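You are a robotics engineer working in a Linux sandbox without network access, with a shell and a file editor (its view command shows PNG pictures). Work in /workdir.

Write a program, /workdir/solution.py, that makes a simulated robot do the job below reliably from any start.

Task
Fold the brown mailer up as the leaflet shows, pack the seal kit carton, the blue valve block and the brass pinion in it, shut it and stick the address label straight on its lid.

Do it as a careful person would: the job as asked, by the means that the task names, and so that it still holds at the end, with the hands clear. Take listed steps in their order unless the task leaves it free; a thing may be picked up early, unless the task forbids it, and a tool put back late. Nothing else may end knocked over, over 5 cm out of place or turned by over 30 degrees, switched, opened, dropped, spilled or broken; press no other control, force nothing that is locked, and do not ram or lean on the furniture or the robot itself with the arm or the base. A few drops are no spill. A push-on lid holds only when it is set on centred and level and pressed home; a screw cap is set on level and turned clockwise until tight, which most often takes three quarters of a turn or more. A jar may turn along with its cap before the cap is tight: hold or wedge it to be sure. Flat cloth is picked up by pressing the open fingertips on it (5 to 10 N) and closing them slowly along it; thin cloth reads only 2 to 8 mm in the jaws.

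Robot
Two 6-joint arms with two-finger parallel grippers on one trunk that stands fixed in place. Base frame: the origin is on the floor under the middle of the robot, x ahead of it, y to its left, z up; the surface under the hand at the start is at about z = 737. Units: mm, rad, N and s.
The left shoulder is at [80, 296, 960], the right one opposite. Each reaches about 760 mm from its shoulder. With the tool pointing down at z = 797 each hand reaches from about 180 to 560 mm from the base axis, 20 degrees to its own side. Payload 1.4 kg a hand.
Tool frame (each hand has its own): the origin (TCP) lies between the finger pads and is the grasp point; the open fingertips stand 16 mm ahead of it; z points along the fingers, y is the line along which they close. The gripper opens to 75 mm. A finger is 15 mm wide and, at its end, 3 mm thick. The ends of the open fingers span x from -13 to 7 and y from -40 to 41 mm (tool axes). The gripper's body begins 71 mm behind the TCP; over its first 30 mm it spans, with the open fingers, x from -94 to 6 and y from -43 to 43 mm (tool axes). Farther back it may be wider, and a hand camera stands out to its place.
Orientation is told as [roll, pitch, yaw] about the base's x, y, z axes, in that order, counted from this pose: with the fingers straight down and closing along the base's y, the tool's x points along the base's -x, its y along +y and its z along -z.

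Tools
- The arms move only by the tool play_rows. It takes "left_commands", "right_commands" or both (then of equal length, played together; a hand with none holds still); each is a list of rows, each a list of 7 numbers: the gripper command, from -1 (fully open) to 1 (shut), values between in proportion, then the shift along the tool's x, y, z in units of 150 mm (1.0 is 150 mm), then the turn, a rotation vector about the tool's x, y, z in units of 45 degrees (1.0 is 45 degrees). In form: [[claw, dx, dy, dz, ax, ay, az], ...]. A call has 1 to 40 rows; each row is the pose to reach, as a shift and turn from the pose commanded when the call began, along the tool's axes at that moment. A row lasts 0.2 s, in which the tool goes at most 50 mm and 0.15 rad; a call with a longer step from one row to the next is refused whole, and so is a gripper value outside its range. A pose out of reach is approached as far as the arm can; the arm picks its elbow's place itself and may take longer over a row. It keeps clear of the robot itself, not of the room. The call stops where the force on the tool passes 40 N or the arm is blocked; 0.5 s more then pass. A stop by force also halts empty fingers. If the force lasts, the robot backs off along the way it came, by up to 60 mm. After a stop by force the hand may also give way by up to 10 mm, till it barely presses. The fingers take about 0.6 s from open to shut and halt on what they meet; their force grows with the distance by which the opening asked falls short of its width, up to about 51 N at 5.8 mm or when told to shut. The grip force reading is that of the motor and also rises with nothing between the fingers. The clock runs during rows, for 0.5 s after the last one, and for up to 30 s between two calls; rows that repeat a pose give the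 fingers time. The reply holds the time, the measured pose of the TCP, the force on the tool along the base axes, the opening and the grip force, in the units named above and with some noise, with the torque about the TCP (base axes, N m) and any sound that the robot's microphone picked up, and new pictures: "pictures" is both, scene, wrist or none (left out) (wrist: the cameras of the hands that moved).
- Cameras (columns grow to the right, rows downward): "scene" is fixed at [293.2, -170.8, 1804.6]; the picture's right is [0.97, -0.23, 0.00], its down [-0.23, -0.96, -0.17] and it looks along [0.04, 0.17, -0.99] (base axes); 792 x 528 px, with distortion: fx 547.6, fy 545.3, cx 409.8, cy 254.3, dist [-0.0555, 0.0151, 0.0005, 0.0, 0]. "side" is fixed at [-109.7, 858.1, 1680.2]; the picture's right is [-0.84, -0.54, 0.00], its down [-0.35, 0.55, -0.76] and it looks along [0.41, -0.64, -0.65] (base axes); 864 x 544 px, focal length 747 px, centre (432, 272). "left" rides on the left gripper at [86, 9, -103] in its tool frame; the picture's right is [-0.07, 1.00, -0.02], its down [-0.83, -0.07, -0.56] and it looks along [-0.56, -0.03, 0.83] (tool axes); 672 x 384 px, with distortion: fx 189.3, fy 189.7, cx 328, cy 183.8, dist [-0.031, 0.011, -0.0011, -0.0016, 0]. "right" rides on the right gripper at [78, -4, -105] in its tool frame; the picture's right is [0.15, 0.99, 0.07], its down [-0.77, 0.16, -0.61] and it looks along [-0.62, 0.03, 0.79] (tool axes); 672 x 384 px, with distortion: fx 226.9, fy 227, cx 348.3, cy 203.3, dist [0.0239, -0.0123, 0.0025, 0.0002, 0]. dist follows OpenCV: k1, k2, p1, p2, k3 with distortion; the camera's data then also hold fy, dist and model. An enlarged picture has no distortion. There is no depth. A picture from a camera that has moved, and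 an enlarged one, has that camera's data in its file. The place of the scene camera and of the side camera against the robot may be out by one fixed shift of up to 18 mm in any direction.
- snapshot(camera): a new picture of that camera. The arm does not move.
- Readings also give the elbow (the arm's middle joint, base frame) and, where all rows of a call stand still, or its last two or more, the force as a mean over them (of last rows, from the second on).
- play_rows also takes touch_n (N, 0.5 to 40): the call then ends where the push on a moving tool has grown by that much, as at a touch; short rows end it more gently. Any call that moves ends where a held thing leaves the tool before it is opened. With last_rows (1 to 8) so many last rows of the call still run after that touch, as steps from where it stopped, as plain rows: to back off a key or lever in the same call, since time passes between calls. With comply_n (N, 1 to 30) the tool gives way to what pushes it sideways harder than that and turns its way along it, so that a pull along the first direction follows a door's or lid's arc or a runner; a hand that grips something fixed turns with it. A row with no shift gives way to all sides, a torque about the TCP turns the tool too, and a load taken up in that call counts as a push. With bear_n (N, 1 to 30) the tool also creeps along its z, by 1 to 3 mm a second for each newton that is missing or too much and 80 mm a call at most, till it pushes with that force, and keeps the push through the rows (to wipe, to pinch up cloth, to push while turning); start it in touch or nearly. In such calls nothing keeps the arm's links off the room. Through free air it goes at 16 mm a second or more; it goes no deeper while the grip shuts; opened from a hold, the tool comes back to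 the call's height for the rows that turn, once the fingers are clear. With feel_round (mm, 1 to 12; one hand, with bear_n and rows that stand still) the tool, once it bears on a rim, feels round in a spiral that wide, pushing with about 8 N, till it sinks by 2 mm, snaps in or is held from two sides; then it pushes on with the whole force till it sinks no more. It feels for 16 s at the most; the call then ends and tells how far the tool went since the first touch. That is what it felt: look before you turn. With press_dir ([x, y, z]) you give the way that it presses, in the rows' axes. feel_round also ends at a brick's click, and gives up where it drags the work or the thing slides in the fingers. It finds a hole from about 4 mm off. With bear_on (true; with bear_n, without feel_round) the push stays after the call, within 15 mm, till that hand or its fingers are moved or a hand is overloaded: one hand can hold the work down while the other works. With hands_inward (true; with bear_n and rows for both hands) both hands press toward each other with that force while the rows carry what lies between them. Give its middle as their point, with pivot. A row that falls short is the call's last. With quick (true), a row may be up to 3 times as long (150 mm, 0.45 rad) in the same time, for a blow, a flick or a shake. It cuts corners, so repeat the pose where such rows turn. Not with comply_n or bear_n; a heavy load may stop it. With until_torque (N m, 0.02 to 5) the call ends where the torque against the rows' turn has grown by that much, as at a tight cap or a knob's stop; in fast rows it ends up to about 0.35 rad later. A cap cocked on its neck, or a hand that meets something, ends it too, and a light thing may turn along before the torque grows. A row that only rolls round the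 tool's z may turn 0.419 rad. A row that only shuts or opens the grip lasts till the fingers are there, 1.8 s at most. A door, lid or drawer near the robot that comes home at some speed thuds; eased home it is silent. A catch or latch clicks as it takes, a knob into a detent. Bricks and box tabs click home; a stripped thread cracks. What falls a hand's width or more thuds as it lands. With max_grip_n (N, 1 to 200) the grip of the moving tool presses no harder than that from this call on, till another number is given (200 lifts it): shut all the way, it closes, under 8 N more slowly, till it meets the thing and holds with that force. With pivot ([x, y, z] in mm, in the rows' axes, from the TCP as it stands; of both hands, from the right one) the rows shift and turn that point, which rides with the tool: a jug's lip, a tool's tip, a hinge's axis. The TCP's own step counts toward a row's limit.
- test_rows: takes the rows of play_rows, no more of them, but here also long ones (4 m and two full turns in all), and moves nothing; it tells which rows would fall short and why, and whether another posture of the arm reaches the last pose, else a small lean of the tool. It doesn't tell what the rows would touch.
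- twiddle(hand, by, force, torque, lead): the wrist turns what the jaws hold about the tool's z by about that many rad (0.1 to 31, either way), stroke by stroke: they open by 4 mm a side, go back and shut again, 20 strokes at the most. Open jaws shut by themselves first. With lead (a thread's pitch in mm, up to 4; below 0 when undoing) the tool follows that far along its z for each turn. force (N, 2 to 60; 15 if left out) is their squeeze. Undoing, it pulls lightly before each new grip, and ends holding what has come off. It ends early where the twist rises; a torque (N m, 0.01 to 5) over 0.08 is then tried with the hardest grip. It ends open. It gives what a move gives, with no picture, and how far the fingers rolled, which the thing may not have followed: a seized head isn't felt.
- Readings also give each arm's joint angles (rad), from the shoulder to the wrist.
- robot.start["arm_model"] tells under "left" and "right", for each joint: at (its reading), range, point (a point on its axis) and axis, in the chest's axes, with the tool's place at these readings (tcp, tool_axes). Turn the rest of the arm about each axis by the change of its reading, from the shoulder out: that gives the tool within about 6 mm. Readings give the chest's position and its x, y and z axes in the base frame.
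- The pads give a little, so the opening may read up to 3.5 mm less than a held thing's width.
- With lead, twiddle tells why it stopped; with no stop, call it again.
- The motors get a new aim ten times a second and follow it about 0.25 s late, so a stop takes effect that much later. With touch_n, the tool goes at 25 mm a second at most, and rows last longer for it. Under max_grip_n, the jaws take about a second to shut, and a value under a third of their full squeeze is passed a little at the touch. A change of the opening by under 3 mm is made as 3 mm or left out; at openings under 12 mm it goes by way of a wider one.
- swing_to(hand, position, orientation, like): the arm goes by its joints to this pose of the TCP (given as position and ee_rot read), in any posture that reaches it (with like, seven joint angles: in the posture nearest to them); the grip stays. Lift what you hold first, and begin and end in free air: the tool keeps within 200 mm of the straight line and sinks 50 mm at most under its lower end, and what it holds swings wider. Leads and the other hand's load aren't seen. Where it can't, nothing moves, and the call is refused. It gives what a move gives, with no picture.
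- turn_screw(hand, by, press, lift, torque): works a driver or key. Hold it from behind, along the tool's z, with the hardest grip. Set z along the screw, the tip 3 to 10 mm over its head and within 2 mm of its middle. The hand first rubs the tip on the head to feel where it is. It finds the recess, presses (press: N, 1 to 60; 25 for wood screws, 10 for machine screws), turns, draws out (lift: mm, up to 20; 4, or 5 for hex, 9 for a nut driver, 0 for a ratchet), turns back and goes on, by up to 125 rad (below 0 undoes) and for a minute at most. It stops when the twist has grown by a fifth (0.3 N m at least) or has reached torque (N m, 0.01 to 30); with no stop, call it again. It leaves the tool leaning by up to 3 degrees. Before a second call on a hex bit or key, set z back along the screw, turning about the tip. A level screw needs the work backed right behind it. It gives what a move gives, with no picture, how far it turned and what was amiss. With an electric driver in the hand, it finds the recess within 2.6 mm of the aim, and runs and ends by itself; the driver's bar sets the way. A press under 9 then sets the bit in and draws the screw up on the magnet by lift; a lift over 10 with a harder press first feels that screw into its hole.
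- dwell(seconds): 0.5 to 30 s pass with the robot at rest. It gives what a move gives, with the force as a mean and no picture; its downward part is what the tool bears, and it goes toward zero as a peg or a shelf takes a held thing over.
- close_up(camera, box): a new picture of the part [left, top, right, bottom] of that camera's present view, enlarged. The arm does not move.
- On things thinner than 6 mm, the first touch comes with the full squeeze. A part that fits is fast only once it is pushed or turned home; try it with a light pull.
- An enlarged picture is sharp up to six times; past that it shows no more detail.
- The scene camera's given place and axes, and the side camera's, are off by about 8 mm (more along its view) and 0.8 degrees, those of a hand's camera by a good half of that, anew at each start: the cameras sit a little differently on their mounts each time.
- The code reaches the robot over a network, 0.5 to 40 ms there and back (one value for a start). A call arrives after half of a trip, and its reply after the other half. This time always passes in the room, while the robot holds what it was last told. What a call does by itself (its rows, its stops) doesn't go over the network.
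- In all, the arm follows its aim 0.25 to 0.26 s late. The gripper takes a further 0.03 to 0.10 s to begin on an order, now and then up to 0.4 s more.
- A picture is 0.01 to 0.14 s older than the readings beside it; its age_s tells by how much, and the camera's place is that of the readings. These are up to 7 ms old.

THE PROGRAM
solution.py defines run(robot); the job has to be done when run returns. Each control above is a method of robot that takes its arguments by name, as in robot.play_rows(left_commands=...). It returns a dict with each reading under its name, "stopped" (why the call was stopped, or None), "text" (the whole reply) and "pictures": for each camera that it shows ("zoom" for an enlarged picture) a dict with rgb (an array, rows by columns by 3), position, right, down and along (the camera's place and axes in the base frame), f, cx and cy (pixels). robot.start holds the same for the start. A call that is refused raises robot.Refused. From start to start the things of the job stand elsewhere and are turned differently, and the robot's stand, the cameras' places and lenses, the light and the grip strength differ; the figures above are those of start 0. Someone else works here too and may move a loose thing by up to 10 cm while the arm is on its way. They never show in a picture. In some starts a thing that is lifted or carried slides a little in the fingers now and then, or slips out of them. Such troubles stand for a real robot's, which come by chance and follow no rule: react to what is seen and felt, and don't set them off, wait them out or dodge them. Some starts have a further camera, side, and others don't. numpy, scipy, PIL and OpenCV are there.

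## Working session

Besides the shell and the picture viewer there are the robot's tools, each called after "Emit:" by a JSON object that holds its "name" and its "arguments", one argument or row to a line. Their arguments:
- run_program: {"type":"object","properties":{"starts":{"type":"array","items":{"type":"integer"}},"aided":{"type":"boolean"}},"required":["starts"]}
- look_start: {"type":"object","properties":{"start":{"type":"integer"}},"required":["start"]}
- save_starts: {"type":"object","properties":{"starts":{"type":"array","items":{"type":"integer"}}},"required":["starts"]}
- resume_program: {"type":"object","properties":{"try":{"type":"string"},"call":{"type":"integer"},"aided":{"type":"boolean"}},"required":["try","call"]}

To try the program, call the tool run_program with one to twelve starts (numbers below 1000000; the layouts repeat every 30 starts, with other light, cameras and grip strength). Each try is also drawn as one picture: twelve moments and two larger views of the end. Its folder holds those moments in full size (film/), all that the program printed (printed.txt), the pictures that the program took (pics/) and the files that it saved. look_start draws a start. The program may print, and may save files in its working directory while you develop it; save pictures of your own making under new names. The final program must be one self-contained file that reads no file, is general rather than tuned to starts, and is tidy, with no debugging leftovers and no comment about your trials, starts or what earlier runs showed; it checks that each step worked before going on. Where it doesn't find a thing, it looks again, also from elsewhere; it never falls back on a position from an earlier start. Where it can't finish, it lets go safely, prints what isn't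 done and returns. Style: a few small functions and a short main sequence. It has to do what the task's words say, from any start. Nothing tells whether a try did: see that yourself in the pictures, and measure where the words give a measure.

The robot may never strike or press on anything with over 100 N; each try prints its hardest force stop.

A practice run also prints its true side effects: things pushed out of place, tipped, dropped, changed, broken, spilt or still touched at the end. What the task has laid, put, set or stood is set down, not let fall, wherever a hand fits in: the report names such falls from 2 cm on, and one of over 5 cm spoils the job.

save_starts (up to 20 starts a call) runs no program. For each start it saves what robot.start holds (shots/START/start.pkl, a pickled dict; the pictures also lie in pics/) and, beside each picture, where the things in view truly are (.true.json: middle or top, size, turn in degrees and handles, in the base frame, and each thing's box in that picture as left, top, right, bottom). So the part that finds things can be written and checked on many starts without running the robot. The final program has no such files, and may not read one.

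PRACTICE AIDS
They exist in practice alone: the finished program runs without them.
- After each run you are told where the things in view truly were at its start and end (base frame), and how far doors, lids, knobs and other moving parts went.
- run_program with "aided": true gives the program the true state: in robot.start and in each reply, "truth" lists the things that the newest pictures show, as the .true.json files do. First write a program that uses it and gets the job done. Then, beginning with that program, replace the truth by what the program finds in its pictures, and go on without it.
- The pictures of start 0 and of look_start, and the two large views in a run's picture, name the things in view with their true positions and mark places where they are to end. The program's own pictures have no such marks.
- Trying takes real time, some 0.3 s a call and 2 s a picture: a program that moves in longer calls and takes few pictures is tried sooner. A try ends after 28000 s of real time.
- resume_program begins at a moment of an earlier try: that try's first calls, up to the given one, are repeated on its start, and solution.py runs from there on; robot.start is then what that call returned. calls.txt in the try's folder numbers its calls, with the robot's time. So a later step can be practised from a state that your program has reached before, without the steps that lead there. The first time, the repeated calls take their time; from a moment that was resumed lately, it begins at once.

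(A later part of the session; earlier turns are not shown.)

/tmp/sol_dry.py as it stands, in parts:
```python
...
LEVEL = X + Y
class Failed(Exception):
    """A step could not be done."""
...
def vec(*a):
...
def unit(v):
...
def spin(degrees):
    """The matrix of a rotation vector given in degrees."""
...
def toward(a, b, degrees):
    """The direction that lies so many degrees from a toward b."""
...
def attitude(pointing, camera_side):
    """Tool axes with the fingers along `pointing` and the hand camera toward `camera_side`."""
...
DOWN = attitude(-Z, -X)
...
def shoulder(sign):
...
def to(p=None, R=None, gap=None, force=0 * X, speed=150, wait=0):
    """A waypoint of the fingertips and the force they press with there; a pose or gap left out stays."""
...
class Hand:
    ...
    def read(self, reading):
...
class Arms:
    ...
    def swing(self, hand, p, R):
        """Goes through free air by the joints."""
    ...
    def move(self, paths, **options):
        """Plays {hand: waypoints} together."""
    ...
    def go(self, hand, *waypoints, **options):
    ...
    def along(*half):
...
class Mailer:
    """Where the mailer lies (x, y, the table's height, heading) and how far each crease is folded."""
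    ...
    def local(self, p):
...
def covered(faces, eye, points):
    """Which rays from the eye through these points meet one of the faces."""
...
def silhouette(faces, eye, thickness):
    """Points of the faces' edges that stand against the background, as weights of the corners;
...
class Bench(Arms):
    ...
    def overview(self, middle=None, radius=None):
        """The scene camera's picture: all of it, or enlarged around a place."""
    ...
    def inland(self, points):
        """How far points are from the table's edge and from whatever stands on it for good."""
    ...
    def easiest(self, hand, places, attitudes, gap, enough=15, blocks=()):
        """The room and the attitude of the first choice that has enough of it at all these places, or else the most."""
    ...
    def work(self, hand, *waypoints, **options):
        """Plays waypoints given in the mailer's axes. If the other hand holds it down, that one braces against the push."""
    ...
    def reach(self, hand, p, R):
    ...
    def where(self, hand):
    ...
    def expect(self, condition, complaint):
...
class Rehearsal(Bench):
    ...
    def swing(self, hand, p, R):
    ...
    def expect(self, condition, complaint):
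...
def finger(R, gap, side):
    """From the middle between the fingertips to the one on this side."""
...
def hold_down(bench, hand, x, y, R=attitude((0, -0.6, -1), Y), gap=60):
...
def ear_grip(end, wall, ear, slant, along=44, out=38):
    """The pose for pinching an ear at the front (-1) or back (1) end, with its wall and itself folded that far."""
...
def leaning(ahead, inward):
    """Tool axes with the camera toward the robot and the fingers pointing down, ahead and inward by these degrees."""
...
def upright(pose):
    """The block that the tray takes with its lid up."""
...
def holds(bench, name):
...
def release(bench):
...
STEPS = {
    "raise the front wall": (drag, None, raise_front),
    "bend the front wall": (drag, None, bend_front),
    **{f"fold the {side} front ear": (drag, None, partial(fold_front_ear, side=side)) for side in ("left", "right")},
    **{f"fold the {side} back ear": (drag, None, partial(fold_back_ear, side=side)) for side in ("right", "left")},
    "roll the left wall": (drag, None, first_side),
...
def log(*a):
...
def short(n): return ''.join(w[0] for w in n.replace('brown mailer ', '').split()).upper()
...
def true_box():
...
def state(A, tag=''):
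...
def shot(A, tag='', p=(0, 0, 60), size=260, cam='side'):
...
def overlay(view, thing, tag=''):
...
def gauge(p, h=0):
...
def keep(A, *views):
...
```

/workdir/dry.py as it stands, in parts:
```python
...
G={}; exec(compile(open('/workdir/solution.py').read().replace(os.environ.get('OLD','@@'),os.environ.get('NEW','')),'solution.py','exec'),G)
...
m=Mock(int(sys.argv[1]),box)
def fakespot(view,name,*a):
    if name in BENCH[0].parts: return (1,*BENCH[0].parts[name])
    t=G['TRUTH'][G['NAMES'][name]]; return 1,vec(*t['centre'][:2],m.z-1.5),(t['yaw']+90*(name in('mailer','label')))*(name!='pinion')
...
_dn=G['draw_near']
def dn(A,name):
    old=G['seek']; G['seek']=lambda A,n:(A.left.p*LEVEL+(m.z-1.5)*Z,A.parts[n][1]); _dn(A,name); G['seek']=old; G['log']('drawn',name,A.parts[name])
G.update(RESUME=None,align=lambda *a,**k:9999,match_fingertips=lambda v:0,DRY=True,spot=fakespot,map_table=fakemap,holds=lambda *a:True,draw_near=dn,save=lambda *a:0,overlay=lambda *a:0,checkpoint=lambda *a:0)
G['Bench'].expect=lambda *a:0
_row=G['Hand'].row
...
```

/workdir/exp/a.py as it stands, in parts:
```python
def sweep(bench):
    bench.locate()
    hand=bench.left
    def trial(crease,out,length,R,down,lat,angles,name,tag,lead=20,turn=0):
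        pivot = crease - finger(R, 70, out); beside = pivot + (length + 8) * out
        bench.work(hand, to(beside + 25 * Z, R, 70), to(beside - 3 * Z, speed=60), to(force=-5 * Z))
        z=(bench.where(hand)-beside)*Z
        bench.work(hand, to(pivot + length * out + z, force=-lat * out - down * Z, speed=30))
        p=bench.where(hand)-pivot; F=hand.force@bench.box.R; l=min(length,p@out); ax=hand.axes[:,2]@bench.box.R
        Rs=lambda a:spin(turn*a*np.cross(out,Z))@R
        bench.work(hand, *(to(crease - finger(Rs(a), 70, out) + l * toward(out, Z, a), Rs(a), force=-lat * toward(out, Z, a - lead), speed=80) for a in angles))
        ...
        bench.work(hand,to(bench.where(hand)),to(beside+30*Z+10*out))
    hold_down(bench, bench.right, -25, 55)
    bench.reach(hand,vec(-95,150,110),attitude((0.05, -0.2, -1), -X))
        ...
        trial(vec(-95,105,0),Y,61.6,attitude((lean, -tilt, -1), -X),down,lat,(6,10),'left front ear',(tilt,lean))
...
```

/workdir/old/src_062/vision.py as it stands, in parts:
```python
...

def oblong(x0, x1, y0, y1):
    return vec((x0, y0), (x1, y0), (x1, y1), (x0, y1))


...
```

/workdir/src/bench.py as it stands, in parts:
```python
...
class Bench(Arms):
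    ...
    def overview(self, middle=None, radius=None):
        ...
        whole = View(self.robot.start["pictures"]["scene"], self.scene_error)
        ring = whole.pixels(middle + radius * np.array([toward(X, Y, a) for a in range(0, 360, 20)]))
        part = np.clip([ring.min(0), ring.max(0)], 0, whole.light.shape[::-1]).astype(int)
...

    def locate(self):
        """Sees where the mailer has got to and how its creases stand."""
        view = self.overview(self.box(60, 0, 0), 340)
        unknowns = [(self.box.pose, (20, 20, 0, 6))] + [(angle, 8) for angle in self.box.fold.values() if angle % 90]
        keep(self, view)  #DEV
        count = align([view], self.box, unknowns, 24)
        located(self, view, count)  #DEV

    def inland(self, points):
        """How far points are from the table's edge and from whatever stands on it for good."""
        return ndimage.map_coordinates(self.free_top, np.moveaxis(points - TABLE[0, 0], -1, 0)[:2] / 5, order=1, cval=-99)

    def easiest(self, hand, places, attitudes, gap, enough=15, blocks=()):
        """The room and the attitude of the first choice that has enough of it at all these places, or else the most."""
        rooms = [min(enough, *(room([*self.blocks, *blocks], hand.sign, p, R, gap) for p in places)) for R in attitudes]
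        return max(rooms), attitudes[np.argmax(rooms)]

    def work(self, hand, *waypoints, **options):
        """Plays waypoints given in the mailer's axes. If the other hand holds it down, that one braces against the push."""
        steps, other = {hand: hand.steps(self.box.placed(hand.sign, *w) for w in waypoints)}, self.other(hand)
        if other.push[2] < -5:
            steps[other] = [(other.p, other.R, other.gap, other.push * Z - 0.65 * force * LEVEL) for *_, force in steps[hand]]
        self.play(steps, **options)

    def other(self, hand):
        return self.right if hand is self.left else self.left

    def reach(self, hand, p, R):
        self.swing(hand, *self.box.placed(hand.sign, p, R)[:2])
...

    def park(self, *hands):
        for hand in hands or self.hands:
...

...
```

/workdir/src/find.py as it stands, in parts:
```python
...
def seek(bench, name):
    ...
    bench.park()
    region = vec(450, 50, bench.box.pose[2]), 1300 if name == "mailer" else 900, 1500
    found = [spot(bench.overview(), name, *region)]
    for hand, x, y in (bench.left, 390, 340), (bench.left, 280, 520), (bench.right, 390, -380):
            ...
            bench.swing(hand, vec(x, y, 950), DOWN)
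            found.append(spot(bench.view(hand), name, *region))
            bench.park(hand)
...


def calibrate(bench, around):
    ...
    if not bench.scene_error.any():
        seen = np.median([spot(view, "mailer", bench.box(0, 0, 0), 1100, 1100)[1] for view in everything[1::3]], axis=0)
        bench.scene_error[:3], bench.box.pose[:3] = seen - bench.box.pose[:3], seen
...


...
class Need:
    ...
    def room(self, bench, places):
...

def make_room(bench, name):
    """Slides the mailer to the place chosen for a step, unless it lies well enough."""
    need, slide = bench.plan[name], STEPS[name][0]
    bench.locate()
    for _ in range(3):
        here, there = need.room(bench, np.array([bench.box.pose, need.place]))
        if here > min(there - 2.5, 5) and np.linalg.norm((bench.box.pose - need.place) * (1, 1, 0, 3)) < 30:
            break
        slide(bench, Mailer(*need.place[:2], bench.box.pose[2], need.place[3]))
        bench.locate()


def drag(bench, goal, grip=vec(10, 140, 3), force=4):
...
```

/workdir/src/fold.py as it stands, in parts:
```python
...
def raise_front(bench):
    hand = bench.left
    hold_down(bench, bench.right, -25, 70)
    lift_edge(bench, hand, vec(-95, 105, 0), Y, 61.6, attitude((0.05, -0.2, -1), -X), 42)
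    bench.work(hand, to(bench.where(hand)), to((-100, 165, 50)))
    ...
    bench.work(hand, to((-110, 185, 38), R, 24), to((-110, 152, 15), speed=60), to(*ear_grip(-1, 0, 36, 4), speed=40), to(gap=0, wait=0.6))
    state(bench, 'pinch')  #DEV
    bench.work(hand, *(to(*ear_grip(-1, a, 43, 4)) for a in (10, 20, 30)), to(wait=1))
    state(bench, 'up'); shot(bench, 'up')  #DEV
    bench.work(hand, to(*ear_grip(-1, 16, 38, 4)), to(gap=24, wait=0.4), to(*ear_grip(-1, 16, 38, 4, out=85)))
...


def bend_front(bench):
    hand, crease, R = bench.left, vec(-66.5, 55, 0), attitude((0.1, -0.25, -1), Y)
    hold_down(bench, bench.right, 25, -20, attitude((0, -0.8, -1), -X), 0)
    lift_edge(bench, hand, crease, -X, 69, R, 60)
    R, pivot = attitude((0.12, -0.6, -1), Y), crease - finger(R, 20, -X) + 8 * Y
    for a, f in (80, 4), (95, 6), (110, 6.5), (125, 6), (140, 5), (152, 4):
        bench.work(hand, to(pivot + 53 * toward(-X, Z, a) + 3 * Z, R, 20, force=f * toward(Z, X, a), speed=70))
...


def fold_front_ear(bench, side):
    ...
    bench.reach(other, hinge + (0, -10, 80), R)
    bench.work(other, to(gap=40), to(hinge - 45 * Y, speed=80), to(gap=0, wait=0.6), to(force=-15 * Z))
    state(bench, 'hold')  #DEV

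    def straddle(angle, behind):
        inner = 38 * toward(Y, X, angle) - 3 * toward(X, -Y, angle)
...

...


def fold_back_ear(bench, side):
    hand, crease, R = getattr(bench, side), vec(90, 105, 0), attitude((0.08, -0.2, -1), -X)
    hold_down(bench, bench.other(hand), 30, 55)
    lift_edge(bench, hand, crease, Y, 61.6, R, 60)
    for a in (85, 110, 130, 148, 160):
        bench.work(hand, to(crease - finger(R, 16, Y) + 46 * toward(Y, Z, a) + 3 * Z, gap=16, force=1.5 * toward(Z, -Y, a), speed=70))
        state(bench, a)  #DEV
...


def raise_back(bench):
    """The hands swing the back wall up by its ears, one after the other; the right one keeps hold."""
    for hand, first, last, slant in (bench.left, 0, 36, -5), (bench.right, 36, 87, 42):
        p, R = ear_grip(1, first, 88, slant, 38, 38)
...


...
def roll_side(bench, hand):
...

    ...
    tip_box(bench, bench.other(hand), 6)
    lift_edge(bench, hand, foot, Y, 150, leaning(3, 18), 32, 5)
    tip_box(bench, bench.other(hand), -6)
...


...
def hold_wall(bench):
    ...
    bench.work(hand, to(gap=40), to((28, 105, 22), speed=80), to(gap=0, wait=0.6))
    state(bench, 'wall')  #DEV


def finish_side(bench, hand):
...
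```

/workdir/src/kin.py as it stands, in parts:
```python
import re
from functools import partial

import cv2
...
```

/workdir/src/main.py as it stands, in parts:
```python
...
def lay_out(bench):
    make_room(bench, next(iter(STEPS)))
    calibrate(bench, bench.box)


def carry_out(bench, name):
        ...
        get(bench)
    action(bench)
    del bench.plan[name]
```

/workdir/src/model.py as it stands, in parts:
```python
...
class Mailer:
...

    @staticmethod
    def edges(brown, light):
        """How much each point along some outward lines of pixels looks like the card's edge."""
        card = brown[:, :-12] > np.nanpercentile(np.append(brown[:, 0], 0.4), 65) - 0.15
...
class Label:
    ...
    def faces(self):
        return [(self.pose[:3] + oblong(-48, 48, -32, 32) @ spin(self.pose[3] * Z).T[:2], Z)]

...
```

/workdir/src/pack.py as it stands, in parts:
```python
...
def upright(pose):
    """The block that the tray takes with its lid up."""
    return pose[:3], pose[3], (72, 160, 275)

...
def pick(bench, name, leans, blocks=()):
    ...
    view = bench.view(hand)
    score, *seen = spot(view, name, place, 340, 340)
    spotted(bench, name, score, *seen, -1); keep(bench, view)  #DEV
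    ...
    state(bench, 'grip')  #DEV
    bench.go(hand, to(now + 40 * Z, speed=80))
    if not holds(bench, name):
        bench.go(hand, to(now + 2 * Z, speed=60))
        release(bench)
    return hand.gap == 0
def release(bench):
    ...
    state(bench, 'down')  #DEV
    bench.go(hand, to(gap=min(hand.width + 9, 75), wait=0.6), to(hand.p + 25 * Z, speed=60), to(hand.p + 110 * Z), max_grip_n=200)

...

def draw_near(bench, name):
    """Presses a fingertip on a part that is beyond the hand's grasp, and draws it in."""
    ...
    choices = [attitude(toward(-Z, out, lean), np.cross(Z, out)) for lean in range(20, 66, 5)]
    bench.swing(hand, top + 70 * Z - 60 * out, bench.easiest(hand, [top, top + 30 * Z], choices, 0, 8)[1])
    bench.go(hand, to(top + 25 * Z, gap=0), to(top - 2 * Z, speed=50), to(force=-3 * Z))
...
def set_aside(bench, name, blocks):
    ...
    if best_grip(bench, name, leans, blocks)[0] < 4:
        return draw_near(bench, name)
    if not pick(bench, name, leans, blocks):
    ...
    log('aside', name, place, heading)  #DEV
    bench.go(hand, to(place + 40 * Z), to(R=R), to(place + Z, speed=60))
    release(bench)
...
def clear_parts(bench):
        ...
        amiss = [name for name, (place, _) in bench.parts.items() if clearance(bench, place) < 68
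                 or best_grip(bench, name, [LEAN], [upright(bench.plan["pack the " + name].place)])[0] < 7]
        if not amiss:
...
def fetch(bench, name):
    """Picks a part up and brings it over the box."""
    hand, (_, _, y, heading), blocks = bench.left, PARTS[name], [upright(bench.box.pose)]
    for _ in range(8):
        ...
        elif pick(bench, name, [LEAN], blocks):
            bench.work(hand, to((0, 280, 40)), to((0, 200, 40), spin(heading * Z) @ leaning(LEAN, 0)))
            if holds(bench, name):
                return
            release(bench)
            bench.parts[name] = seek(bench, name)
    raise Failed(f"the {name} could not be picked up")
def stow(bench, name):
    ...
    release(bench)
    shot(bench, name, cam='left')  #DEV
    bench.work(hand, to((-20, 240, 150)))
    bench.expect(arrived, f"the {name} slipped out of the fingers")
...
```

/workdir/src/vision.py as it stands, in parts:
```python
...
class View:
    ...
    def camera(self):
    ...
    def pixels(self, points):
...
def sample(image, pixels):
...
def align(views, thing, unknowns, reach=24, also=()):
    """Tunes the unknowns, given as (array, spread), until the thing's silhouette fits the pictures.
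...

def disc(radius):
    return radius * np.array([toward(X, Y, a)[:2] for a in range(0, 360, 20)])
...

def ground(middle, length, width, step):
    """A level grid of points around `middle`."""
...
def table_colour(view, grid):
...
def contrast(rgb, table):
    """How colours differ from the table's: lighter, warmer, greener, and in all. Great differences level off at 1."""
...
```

```bash
cd /workdir && cp -r src old/src_065 && cat > ed.py <<'E'
def edit(name,*pairs):
    f=f'/workdir/src/{name}.py'; s=open(f).read()
    for a,b in zip(pairs[::2],pairs[1::2]):
        assert s.count(a)==1,(name,s.count(a),a); s=s.replace(a,b)
    open(f,'w').write(s)
def redef(name,*defs):
    """replace top-level functions/classes or methods by name"""
    import re
    f=f'/workdir/src/{name}.py'; s=open(f).read()
    for d in defs:
        d=d.strip('\n'); ind=re.match(' *',d)[0]; head=re.match(r' *(def|class) \w+',d)[0]
        m=re.search('^'+head+r'[(:].*\n(('+ind+r' +.*)?\n)*',s,re.M); assert m,head
        tail=m[0][len(m[0].rstrip('\n')):]; s=s[:m.start()]+d+tail+s[m.end():]
    open(f,'w').write(s)
E
python3 - <<'E'
from ed import *
s=open('src/vision.py').read()
a=s.index('def disc('); b=s.index('def ground(')
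s=s[:a]+'''def solid(outline, height, sides, top):
    return [(oblong(*outline, height * k), colour) for k, colour in ((0, sides), (0.5, sides), (1, top))]


# How the things look on a table that is GREY: height, mm for each pixel, and coloured faces.
GREY, CARD = vec(150, 150, 150), vec(190, 155, 110)
CIRCLE = np.array([toward(X, Y, a) for a in range(0, 360, 20)])
PATTERNS = {
    "label": (75, 4, [(oblong(-24, 94, -60, 60, 75), (70, 70, 70)), (oblong(-48, 48, -32, 32, 75), (185, 185, 182))]),
    "carton": (16, 2.5, solid((-35, 35, -23, 23), 16, (105, 103, 98), (190, 190, 185)) + [(oblong(-35, 35, 6, 23, 16), (85, 150, 105))]),
    "block": (16, 2.5, solid((-33, 33, -16, 16), 16, (20, 55, 125), (30, 85, 170))),
    "pinion": (16, 2.5, [(17 * CIRCLE, (85, 72, 50)), (17 * CIRCLE + 16 * Z, (130, 110, 75))])}


'''+s[b:]
open('src/vision.py','w').write(s)
redef('vision','''
def spot(view, pattern, middle, length, width, turns=range(0, 360, 12), under=GREY):
    """Seeks a thing on a part of the table. Returns how well it matches (1 at best), its place and its heading."""
    height, coarse, faces = pattern
    for step in coarse, coarse / 2.5:
        eye = view.camera()[0] - middle
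        r = int((max(np.linalg.norm(corners[:, :2], axis=1).max() for corners, _ in faces) + 6 * coarse) / step)
        grid, found = ground(middle + height * Z, length + 2 * r * step, width + 2 * r * step, step), []
        seen = contrast(sample(view.rgb, view.pixels(grid)), table_colour(view, grid[::2, ::2]))
        for angle in turns:
            drawn = np.tile(under, (2 * r + 1, 2 * r + 1, 1))
            for corners, colour in faces:
                rays = corners @ spin(angle * Z).T - eye
                outline = (eye + rays * (height - eye[2]) / rays[:, 2:])[:, 1::-1] / step + r
                cv2.fillPoly(drawn, [np.int32(outline * 16)], tuple(colour), shift=4)
            ideal = contrast(drawn, under)
            near = ndimage.distance_transform_edt(ideal[..., 3] == 0) * step < 5.5 * coarse
            match = (2 * cv2.matchTemplate(seen, ideal, cv2.TM_CCORR)
                     - cv2.matchTemplate((seen ** 2).sum(2), near.astype("f"), cv2.TM_CCORR)) / (ideal ** 2).sum()
            found.append((match.max(), grid[r:-r, r:-r].reshape(-1, 3)[match.argmax()] - height * Z, angle))
        score, middle, heading = max(found, key=lambda f: f[0])
        length, width, turns = 6 * coarse, 6 * coarse, heading + np.arange(-8, 9)
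    return score, middle, (heading + 180) % 360 - 180
''')
edit('model','self.pose[:3] + oblong(-48, 48, -32, 32) @ spin(self.pose[3] * Z).T[:2]','self.pose[:3] + oblong(-48, 48, -32, 32, 0) @ spin(self.pose[3] * Z).T',
'''def oblong(x0, x1, y0, y1):
    return vec((x0, y0), (x1, y0), (x1, y1), (x0, y1))''','''def oblong(x0, x1, y0, y1, z):
    return vec((x0, y0, z), (x1, y0, z), (x1, y1, z), (x0, y1, z))''',
'''    @staticmethod
    def edges(brown, light):
        """How much''','''    def pattern(self):
        faces = [(self.local(corners), CARD) for corners, _ in self.faces()]
        return np.median([corners[:, 2].max() for corners, _ in faces]), 8, faces

    @staticmethod
    def edges(brown, light):
        """How much''')
edit('kin','import re\n','import re\nfrom copy import deepcopy\n')
edit('bench','radius * np.array([toward(X, Y, a) for a in range(0, 360, 20)])','radius * CIRCLE')
redef('bench','''
    def locate(self):
        """Sees where the mailer has got to and how its creases stand. Returns the picture."""
        for span in 0, 300, 600:
            box = deepcopy(self.box)
            if span:
                self.park()
                turns = box.pose[3] + np.arange(-60, 61, 12)
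                box.pose[:] = np.append(*spot(self.overview(), box.pattern(), box.pose[:3], span, span, turns)[1:])
            view = self.overview(box(60, 0, 0), 340)
            keep(self, view)  #DEV
            count = align([view], box, [(box.pose, (20, 20, 0, 6))] + [(angle, 8) for angle in box.fold.values() if angle % 90])
            located(self, view, count / len(silhouette(box.faces(), view.camera()[0], 0)[0]), box)  #DEV
            if count > 0.55 * len(silhouette(box.faces(), view.camera()[0], 0)[0]):
                self.box = box
                return view
        raise Failed("the mailer is not to be seen as it should be")

    def check_folds(self):
        """Sees to it that no card shows any more where the folded panels lay."""
        view, points = self.locate(), self.box(ground(100 * X, 480, 520, 5).reshape(-1, 3))
        brown = sample(view.brown, view.pixels(points)[None])[0]
        card = [covered(self.box.faces(), view.camera()[0], points + 8 * way) for way in CIRCLE[::3]]
        bare = covered(Mailer(*self.box.pose).faces(), self.box(1e4 * Z), points) & ~np.any(card, 0) & (self.inland(points) > 10)
        limit = (np.nanmedian(brown[np.all(card, 0)]) + np.nanmedian(brown[~np.any(card, 0)])) / 2
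        log('  stray', 25 * (brown[bare] > limit).sum())  #DEV
        self.expect(25 * (brown[bare] > limit).sum() < 1800, "a flap has not stayed folded")
''')
edit('find','''    region = vec(450, 50, bench.box.pose[2]), 1300 if name == "mailer" else 900, 1500
    found = [spot(bench.overview(), name, *region)]''','''    wanted = PATTERNS.get(name) or bench.box.pattern(), vec(450, 50, bench.box.pose[2]), 640, 1360
    found = [spot(bench.overview(), *wanted)]''',
'spot(bench.view(hand), name, *region)','spot(bench.view(hand), *wanted)',
'spot(view, "mailer", bench.box(0, 0, 0), 1100, 1100)','spot(view, bench.box.pattern(), bench.box(0, 0, 0), 320, 320)')
redef('find','''
def make_room(bench, name):
    """Slides the mailer to the place chosen for a step, unless it lies well enough."""
    need, slide = bench.plan[name], STEPS[name][0]
    for slack in 35, 15, 20, 30, 40:
        here, there = need.room(bench, np.array([bench.box.pose, need.place]))
        way = (need.place - bench.box.pose) * (1, 1, 0, 1)
        if here > min(there - 2.5, 5) and np.linalg.norm(way * (1, 1, 0, 3)) < slack:
            break
        slide(bench, Mailer(*bench.box.pose + way / max(abs(way[3]) / 50, 1)))
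        bench.locate()
''','''
def drag(bench, goal, grip=vec(10, 140, 3), force=8):
    """Presses a fingertip of each hand on the mailer and slides it along."""
    box, strokes, heading = bench.box, {}, (bench.box.pose[3] + goal.pose[3]) / 2
    for hand in bench.hands:
        p = spin(-heading * (abs(heading) > 30) * Z) @ (grip * (1, hand.sign, 1))
        out = unit((box(p) - shoulder(hand.sign)) * LEVEL)
        choices = [DOWN, leaning(25, 0)] + [attitude(k * out - Z, hand.sign * np.cross(Z, out)) for k in (0, 0.3, 0.6)]
        R = bench.easiest(hand, [box(p), box(p + 110 * Z), goal(p)], choices, 0)[1]
        bench.swing(hand, box(p + 110 * Z), R)
        strokes[hand] = [to(box(p + 20 * Z), gap=0), to(box(p - 3 * Z), speed=60), to(force=-force * Z)]
    bench.move(strokes)
    count = int(np.linalg.norm((goal.pose - box.pose) * (1, 1, 0, 3)) / 10) + 3
    for hand in bench.hands:
        path = [Mailer(*pose)(box.local(hand.at)) for pose in np.linspace(box.pose, goal.pose, count)]
        strokes[hand] = [to(b, force=force * (0.3 * unit(b - a) - Z), speed=300) for a, b in zip(path, path[1:])]
    bench.move(strokes)
    state(bench, 'drag')  #DEV
    bench.move({hand: [to(hand.at), to(hand.at + 90 * Z), to(hand.at + (0, 90 * hand.sign, 130))] for hand in strokes})
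    box.pose[:] = goal.pose
    bench.park()
''')
redef('fold','''
def lift_edge(bench, hand, crease, out, length, R, angle, push=7, gap=70):
    """Presses one finger's pad against the cut edge of a flap that lies flat and carries it up round its crease."""
    pivot = crease - finger(R, gap, out)
    beside = pivot + (length + 8) * out
    bench.reach(hand, beside + 110 * Z, R)
    for down in 3, 5, 2:
        bench.work(hand, to(beside + 45 * Z, R, gap), to(beside - 3 * Z, speed=60), to(force=-5 * Z))
        level = (bench.where(hand) - beside) * Z
        bench.work(hand, to(pivot + length * out + level, force=-7 * out - down * Z, speed=30))
        state(bench, 'edge')  #DEV
        radius = np.clip((bench.where(hand) - pivot) @ out, length - 12, length)
        bench.work(hand, *(to(pivot + radius * toward(out, Z, a), force=-push * toward(out, Z, a - 20), speed=80)
                           for a in np.arange(angle, 5, -12)[::-1]))
        state(bench, 'lift')  #DEV
        if bench.meets(hand):
            return
    raise Failed("the edge of a flap slips off the finger")
''')
edit('bench','''    def park(self''','''    def meets(self, hand):
        """Whether something stands against the hand's push."""
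        return hand.force @ unit(hand.push) > 1.6

    def pinches(self, hand, least, most, what):
        self.expect(least < hand.width < most, f"the fingers are {hand.width:.0f} mm apart on {what}")

    def park(self''','''    def locate(self):
        pass
''','''    def meets(self, hand):
        return True
''')
edit('fold','attitude((0.05, -0.2, -1), -X), 42)','leaning(0, 6), 42)','hold_down(bench, bench.right, -25, 70)','hold_down(bench, bench.right, -25, 55)',
"""    state(bench, 'pinch')  #DEV
    bench.work(hand, *(to(*ear_grip(-1, a""","""    state(bench, 'pinch')  #DEV
    bench.pinches(hand, 0.8, 5, "the front ear")
    bench.work(hand, *(to(*ear_grip(-1, a""","state(bench, 'up'); shot(bench, 'up')","state(bench, 'up')",
"vec(-66.5, 55, 0), attitude((0.1, -0.25, -1), Y)","vec(-66.5, 42, 0), attitude((0.1, -0.2, -1), Y)",
"bench.right, 25, -20,","bench.right, 25, -5,","-X, 69, R, 60)","-X, 69, R, 60, gap=50)",
"(140, 5), (152, 4):","(140, 5), (152, 4), (156, 9), (158, 14):",
"""to(force=-15 * Z))
    state(bench, 'hold')  #DEV
""","""to(force=-15 * Z))
    state(bench, 'hold')  #DEV
    bench.pinches(other, 0.8, 5, "the front wall")
""",
"vec(90, 105, 0), attitude((0.08, -0.2, -1), -X)","vec(90, 105, 0), leaning(4, 11)",
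"lift_edge(bench, hand, crease, Y, 61.6, R, 60)","lift_edge(bench, hand, crease, Y, 61.6, leaning(1, 6), 60)",
"46 * toward(Y, Z, a) + 3 * Z, gap=16,","46 * toward(Y, Z, a) + 3 * Z, R, gap=16,",
"(bench.right, 36, 87, 42)","(bench.right, 36, 91, 45)",
"""        state(bench, 'pinch')  #DEV
        if first:""","""        state(bench, 'pinch')  #DEV
        bench.pinches(hand, 0.8, 5, "the back ear")
        if first:""",
"leaning(3, 18), 32, 5)","leaning(3, 18), 32, 5, 50)",
"""    state(bench, 'wall')  #DEV
""","""    state(bench, 'wall')  #DEV
    bench.pinches(hand, 6, 13, "the left wall")
""")
edit('pack','''    """The block that the tray takes with its lid up."""
    return pose[:3], pose[3], (72, 160, 275)''','''    """The blocks that the tray and its raised lid take."""
    return [(pose[:3], pose[3], (70, 110, 76)), (Mailer(*pose)(106, 0, 0), pose[3], (40, 160, 275))]''',
'[upright(bench.plan["pack the " + name].place)]','upright(bench.plan["pack the " + name].place)','[upright(bench.box.pose)]','upright(bench.box.pose)',
'spot(view, name, place, 340, 340)','spot(view, PATTERNS[name], place, 40, 40)',
'''    bench.go(hand, to(now + 40 * Z, speed=80))
    if not holds(bench, name):
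        bench.go(hand, to(now + 2 * Z, speed=60))
        release(bench)''','''    if holds(bench, name):
        bench.go(hand, to(now + 30 * Z, speed=80))
    if not holds(bench, name):
        release(bench)''',
'''    bench.go(hand, to(gap=min(hand.width + 9, 75), wait=0.6), to(hand.p + 25 * Z, speed=60), to(hand.p + 110 * Z), max_grip_n=200)''',
'''    bench.go(hand, to(gap=min(hand.width + 9, 75), wait=1), to(hand.p + 25 * Z, speed=60))
    bench.go(hand, to(hand.p + 85 * Z), max_grip_n=200)''',
'def draw_near(bench, name):','def draw_near(bench, name, blocks):','return draw_near(bench, name)','return draw_near(bench, name, blocks)',
'[top, top + 30 * Z], choices, 0, 8)','[top, top + 30 * Z], choices, 0, 8, blocks)',
'to(place + 40 * Z), to(R=R)','to(place + 30 * Z), to(R=R)','to((0, 280, 40)), to((0, 200, 40),','to((0, 280, 30)), to((0, 200, 30),',
"    shot(bench, name, cam='left')  #DEV\n","    isinstance(bench, Rehearsal) or keep(bench, bench.view(hand))  #DEV\n")
edit('main','''    make_room(bench, next(iter(STEPS)))
''','''    bench.locate()
    make_room(bench, next(iter(STEPS)))
''','''    action(bench)
''','''    action(bench)
    bench.check_folds()
''')
redef('dev','''
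def located(A, view, count, box):
    e = ''
    if TRUTH: T = true_box(); e = f"err {(box.pose - np.append(*gauge(T.pose[:3], T.pose[3])))[[0, 1, 3]]}"
    log(f'  loc k{NK[0]} {count:.2f} {box.pose[[0, 1, 3]].round()} {e}', *(f'{short(k)}={v[0]:.0f}' for k, v in box.fold.items() if v % 90))
    if count < .7: overlay(view, box, f'k{NK[0]}')
''')
s=open('dry.py').read()
s=s.replace("def fakespot(view,name,*a):\n","def fakespot(view,pat,*a):\n    name=next((k for k,v in G['PATTERNS'].items() if v is pat),'mailer')\n").replace("def dn(A,name):","def dn(A,name,b):").replace("_dn(A,name)","_dn(A,name,b)").replace("G['Bench'].expect=lambda *a:0","G['Bench'].expect=G['Bench'].check_folds=lambda *a:0; G['Bench'].meets=lambda *a:True")
open('dry.py','w').write(s)
E
./mk && (for s in 0 24; do echo "-- $s"; python3 dry.py $s; done > /tmp/d1.txt 2>&1 & for s in 18 3; do echo "-- $s"; python3 dry.py $s; done > /tmp/d2.txt 2>&1; wait; cat /tmp/d1.txt /tmp/d2.txt | cut -c1-600)
```

```text
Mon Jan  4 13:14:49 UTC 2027
-- 0
plan 7 [380. 20. 737.5 -10. ] [14.2 13.4 14.2 14.4 14.2 8.8 10. ];plan 4 [400. 80. 737.5 5. ] [15.3 25.7 28.3 29.3];plan 1 [420. 0. 737.5 0. ] [12.8];plan 1 [430. 0. 737.5 15. ] [7.5];aside block [420. 400. 737.5] 15.524110996754258;
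!!  ARMS drag:795=15 drag:797=15
dry: t 523 calls 374
-- 24
plan 1 [340. 80. 740.5 -20. ] [10.];plan 1 [350. 60. 740.5 5. ] [2.2];plan 4 [330. 80. 740.5 0. ] [10.4 11. 9. 10.4];plan 1 [350. 60. 740.5 -10. ] [-0.2];plan 4 [390. 140. 740.5 10. ] [15.2 20.5 20.5 20.6];plan 2 [430. 20. 740.5 0. ] [ 9.3 13.4];aside pinion [420. 420. 740.5] 18.43494882292201;
!! left BODY first_side:1010>finish_side:1000>press_tabs:982=0
!! right J3 peel_label:1299=1 peel_label:1300>settle:243=2
dry: t 585 calls 416
-- 18
plan 7 [380. -20. 737.5 -5. ] [ 8.2 20.6 31.9 26.7 25.8 10.7 8.4];plan 5 [420. 0. 737.5 0. ] [21.6 35.3 41.9 35.8 12.8];plan 1 [430. 0. 737.5 15. ] [7.5];aside block [420. 400. 737.5] 15.524110996754258;aside carton [510. 400. 737.5] 12.528807709151511;
!!  ARMS drag:795=15 drag:797=15
dry: t 566 calls 401
-- 3
plan 7 [380. 0. 731.5 -5. ] [ 8.2 20.6 29. 28.1 24.3 14.6 8.4];plan 5 [430. 0. 731.5 0. ] [24.9 36.8 45.5 36.5 13.1];plan 1 [420. 40. 731.5 20. ] [8.8];aside carton [420. 400. 731.5] 15.524110996754258;aside block [420. 490. 731.5] 27.82409638425326;
dry: t 538 calls 385
```

```bash
cd /workdir && python3 - <<'E'
from ed import *
edit('find','''        choices = [DOWN, leaning(25, 0)] + [attitude(k * out - Z, hand.sign * np.cross(Z, out)) for k in (0, 0.3, 0.6)]
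''','''        choices = [attitude(k * out - Z - 0.2 * hand.sign * Y, side) for side in (-X, hand.sign * np.cross(Z, out)) for k in (0, 0.3, 0.6)]
''')
E
./mk
```

```text
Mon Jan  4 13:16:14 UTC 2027
```

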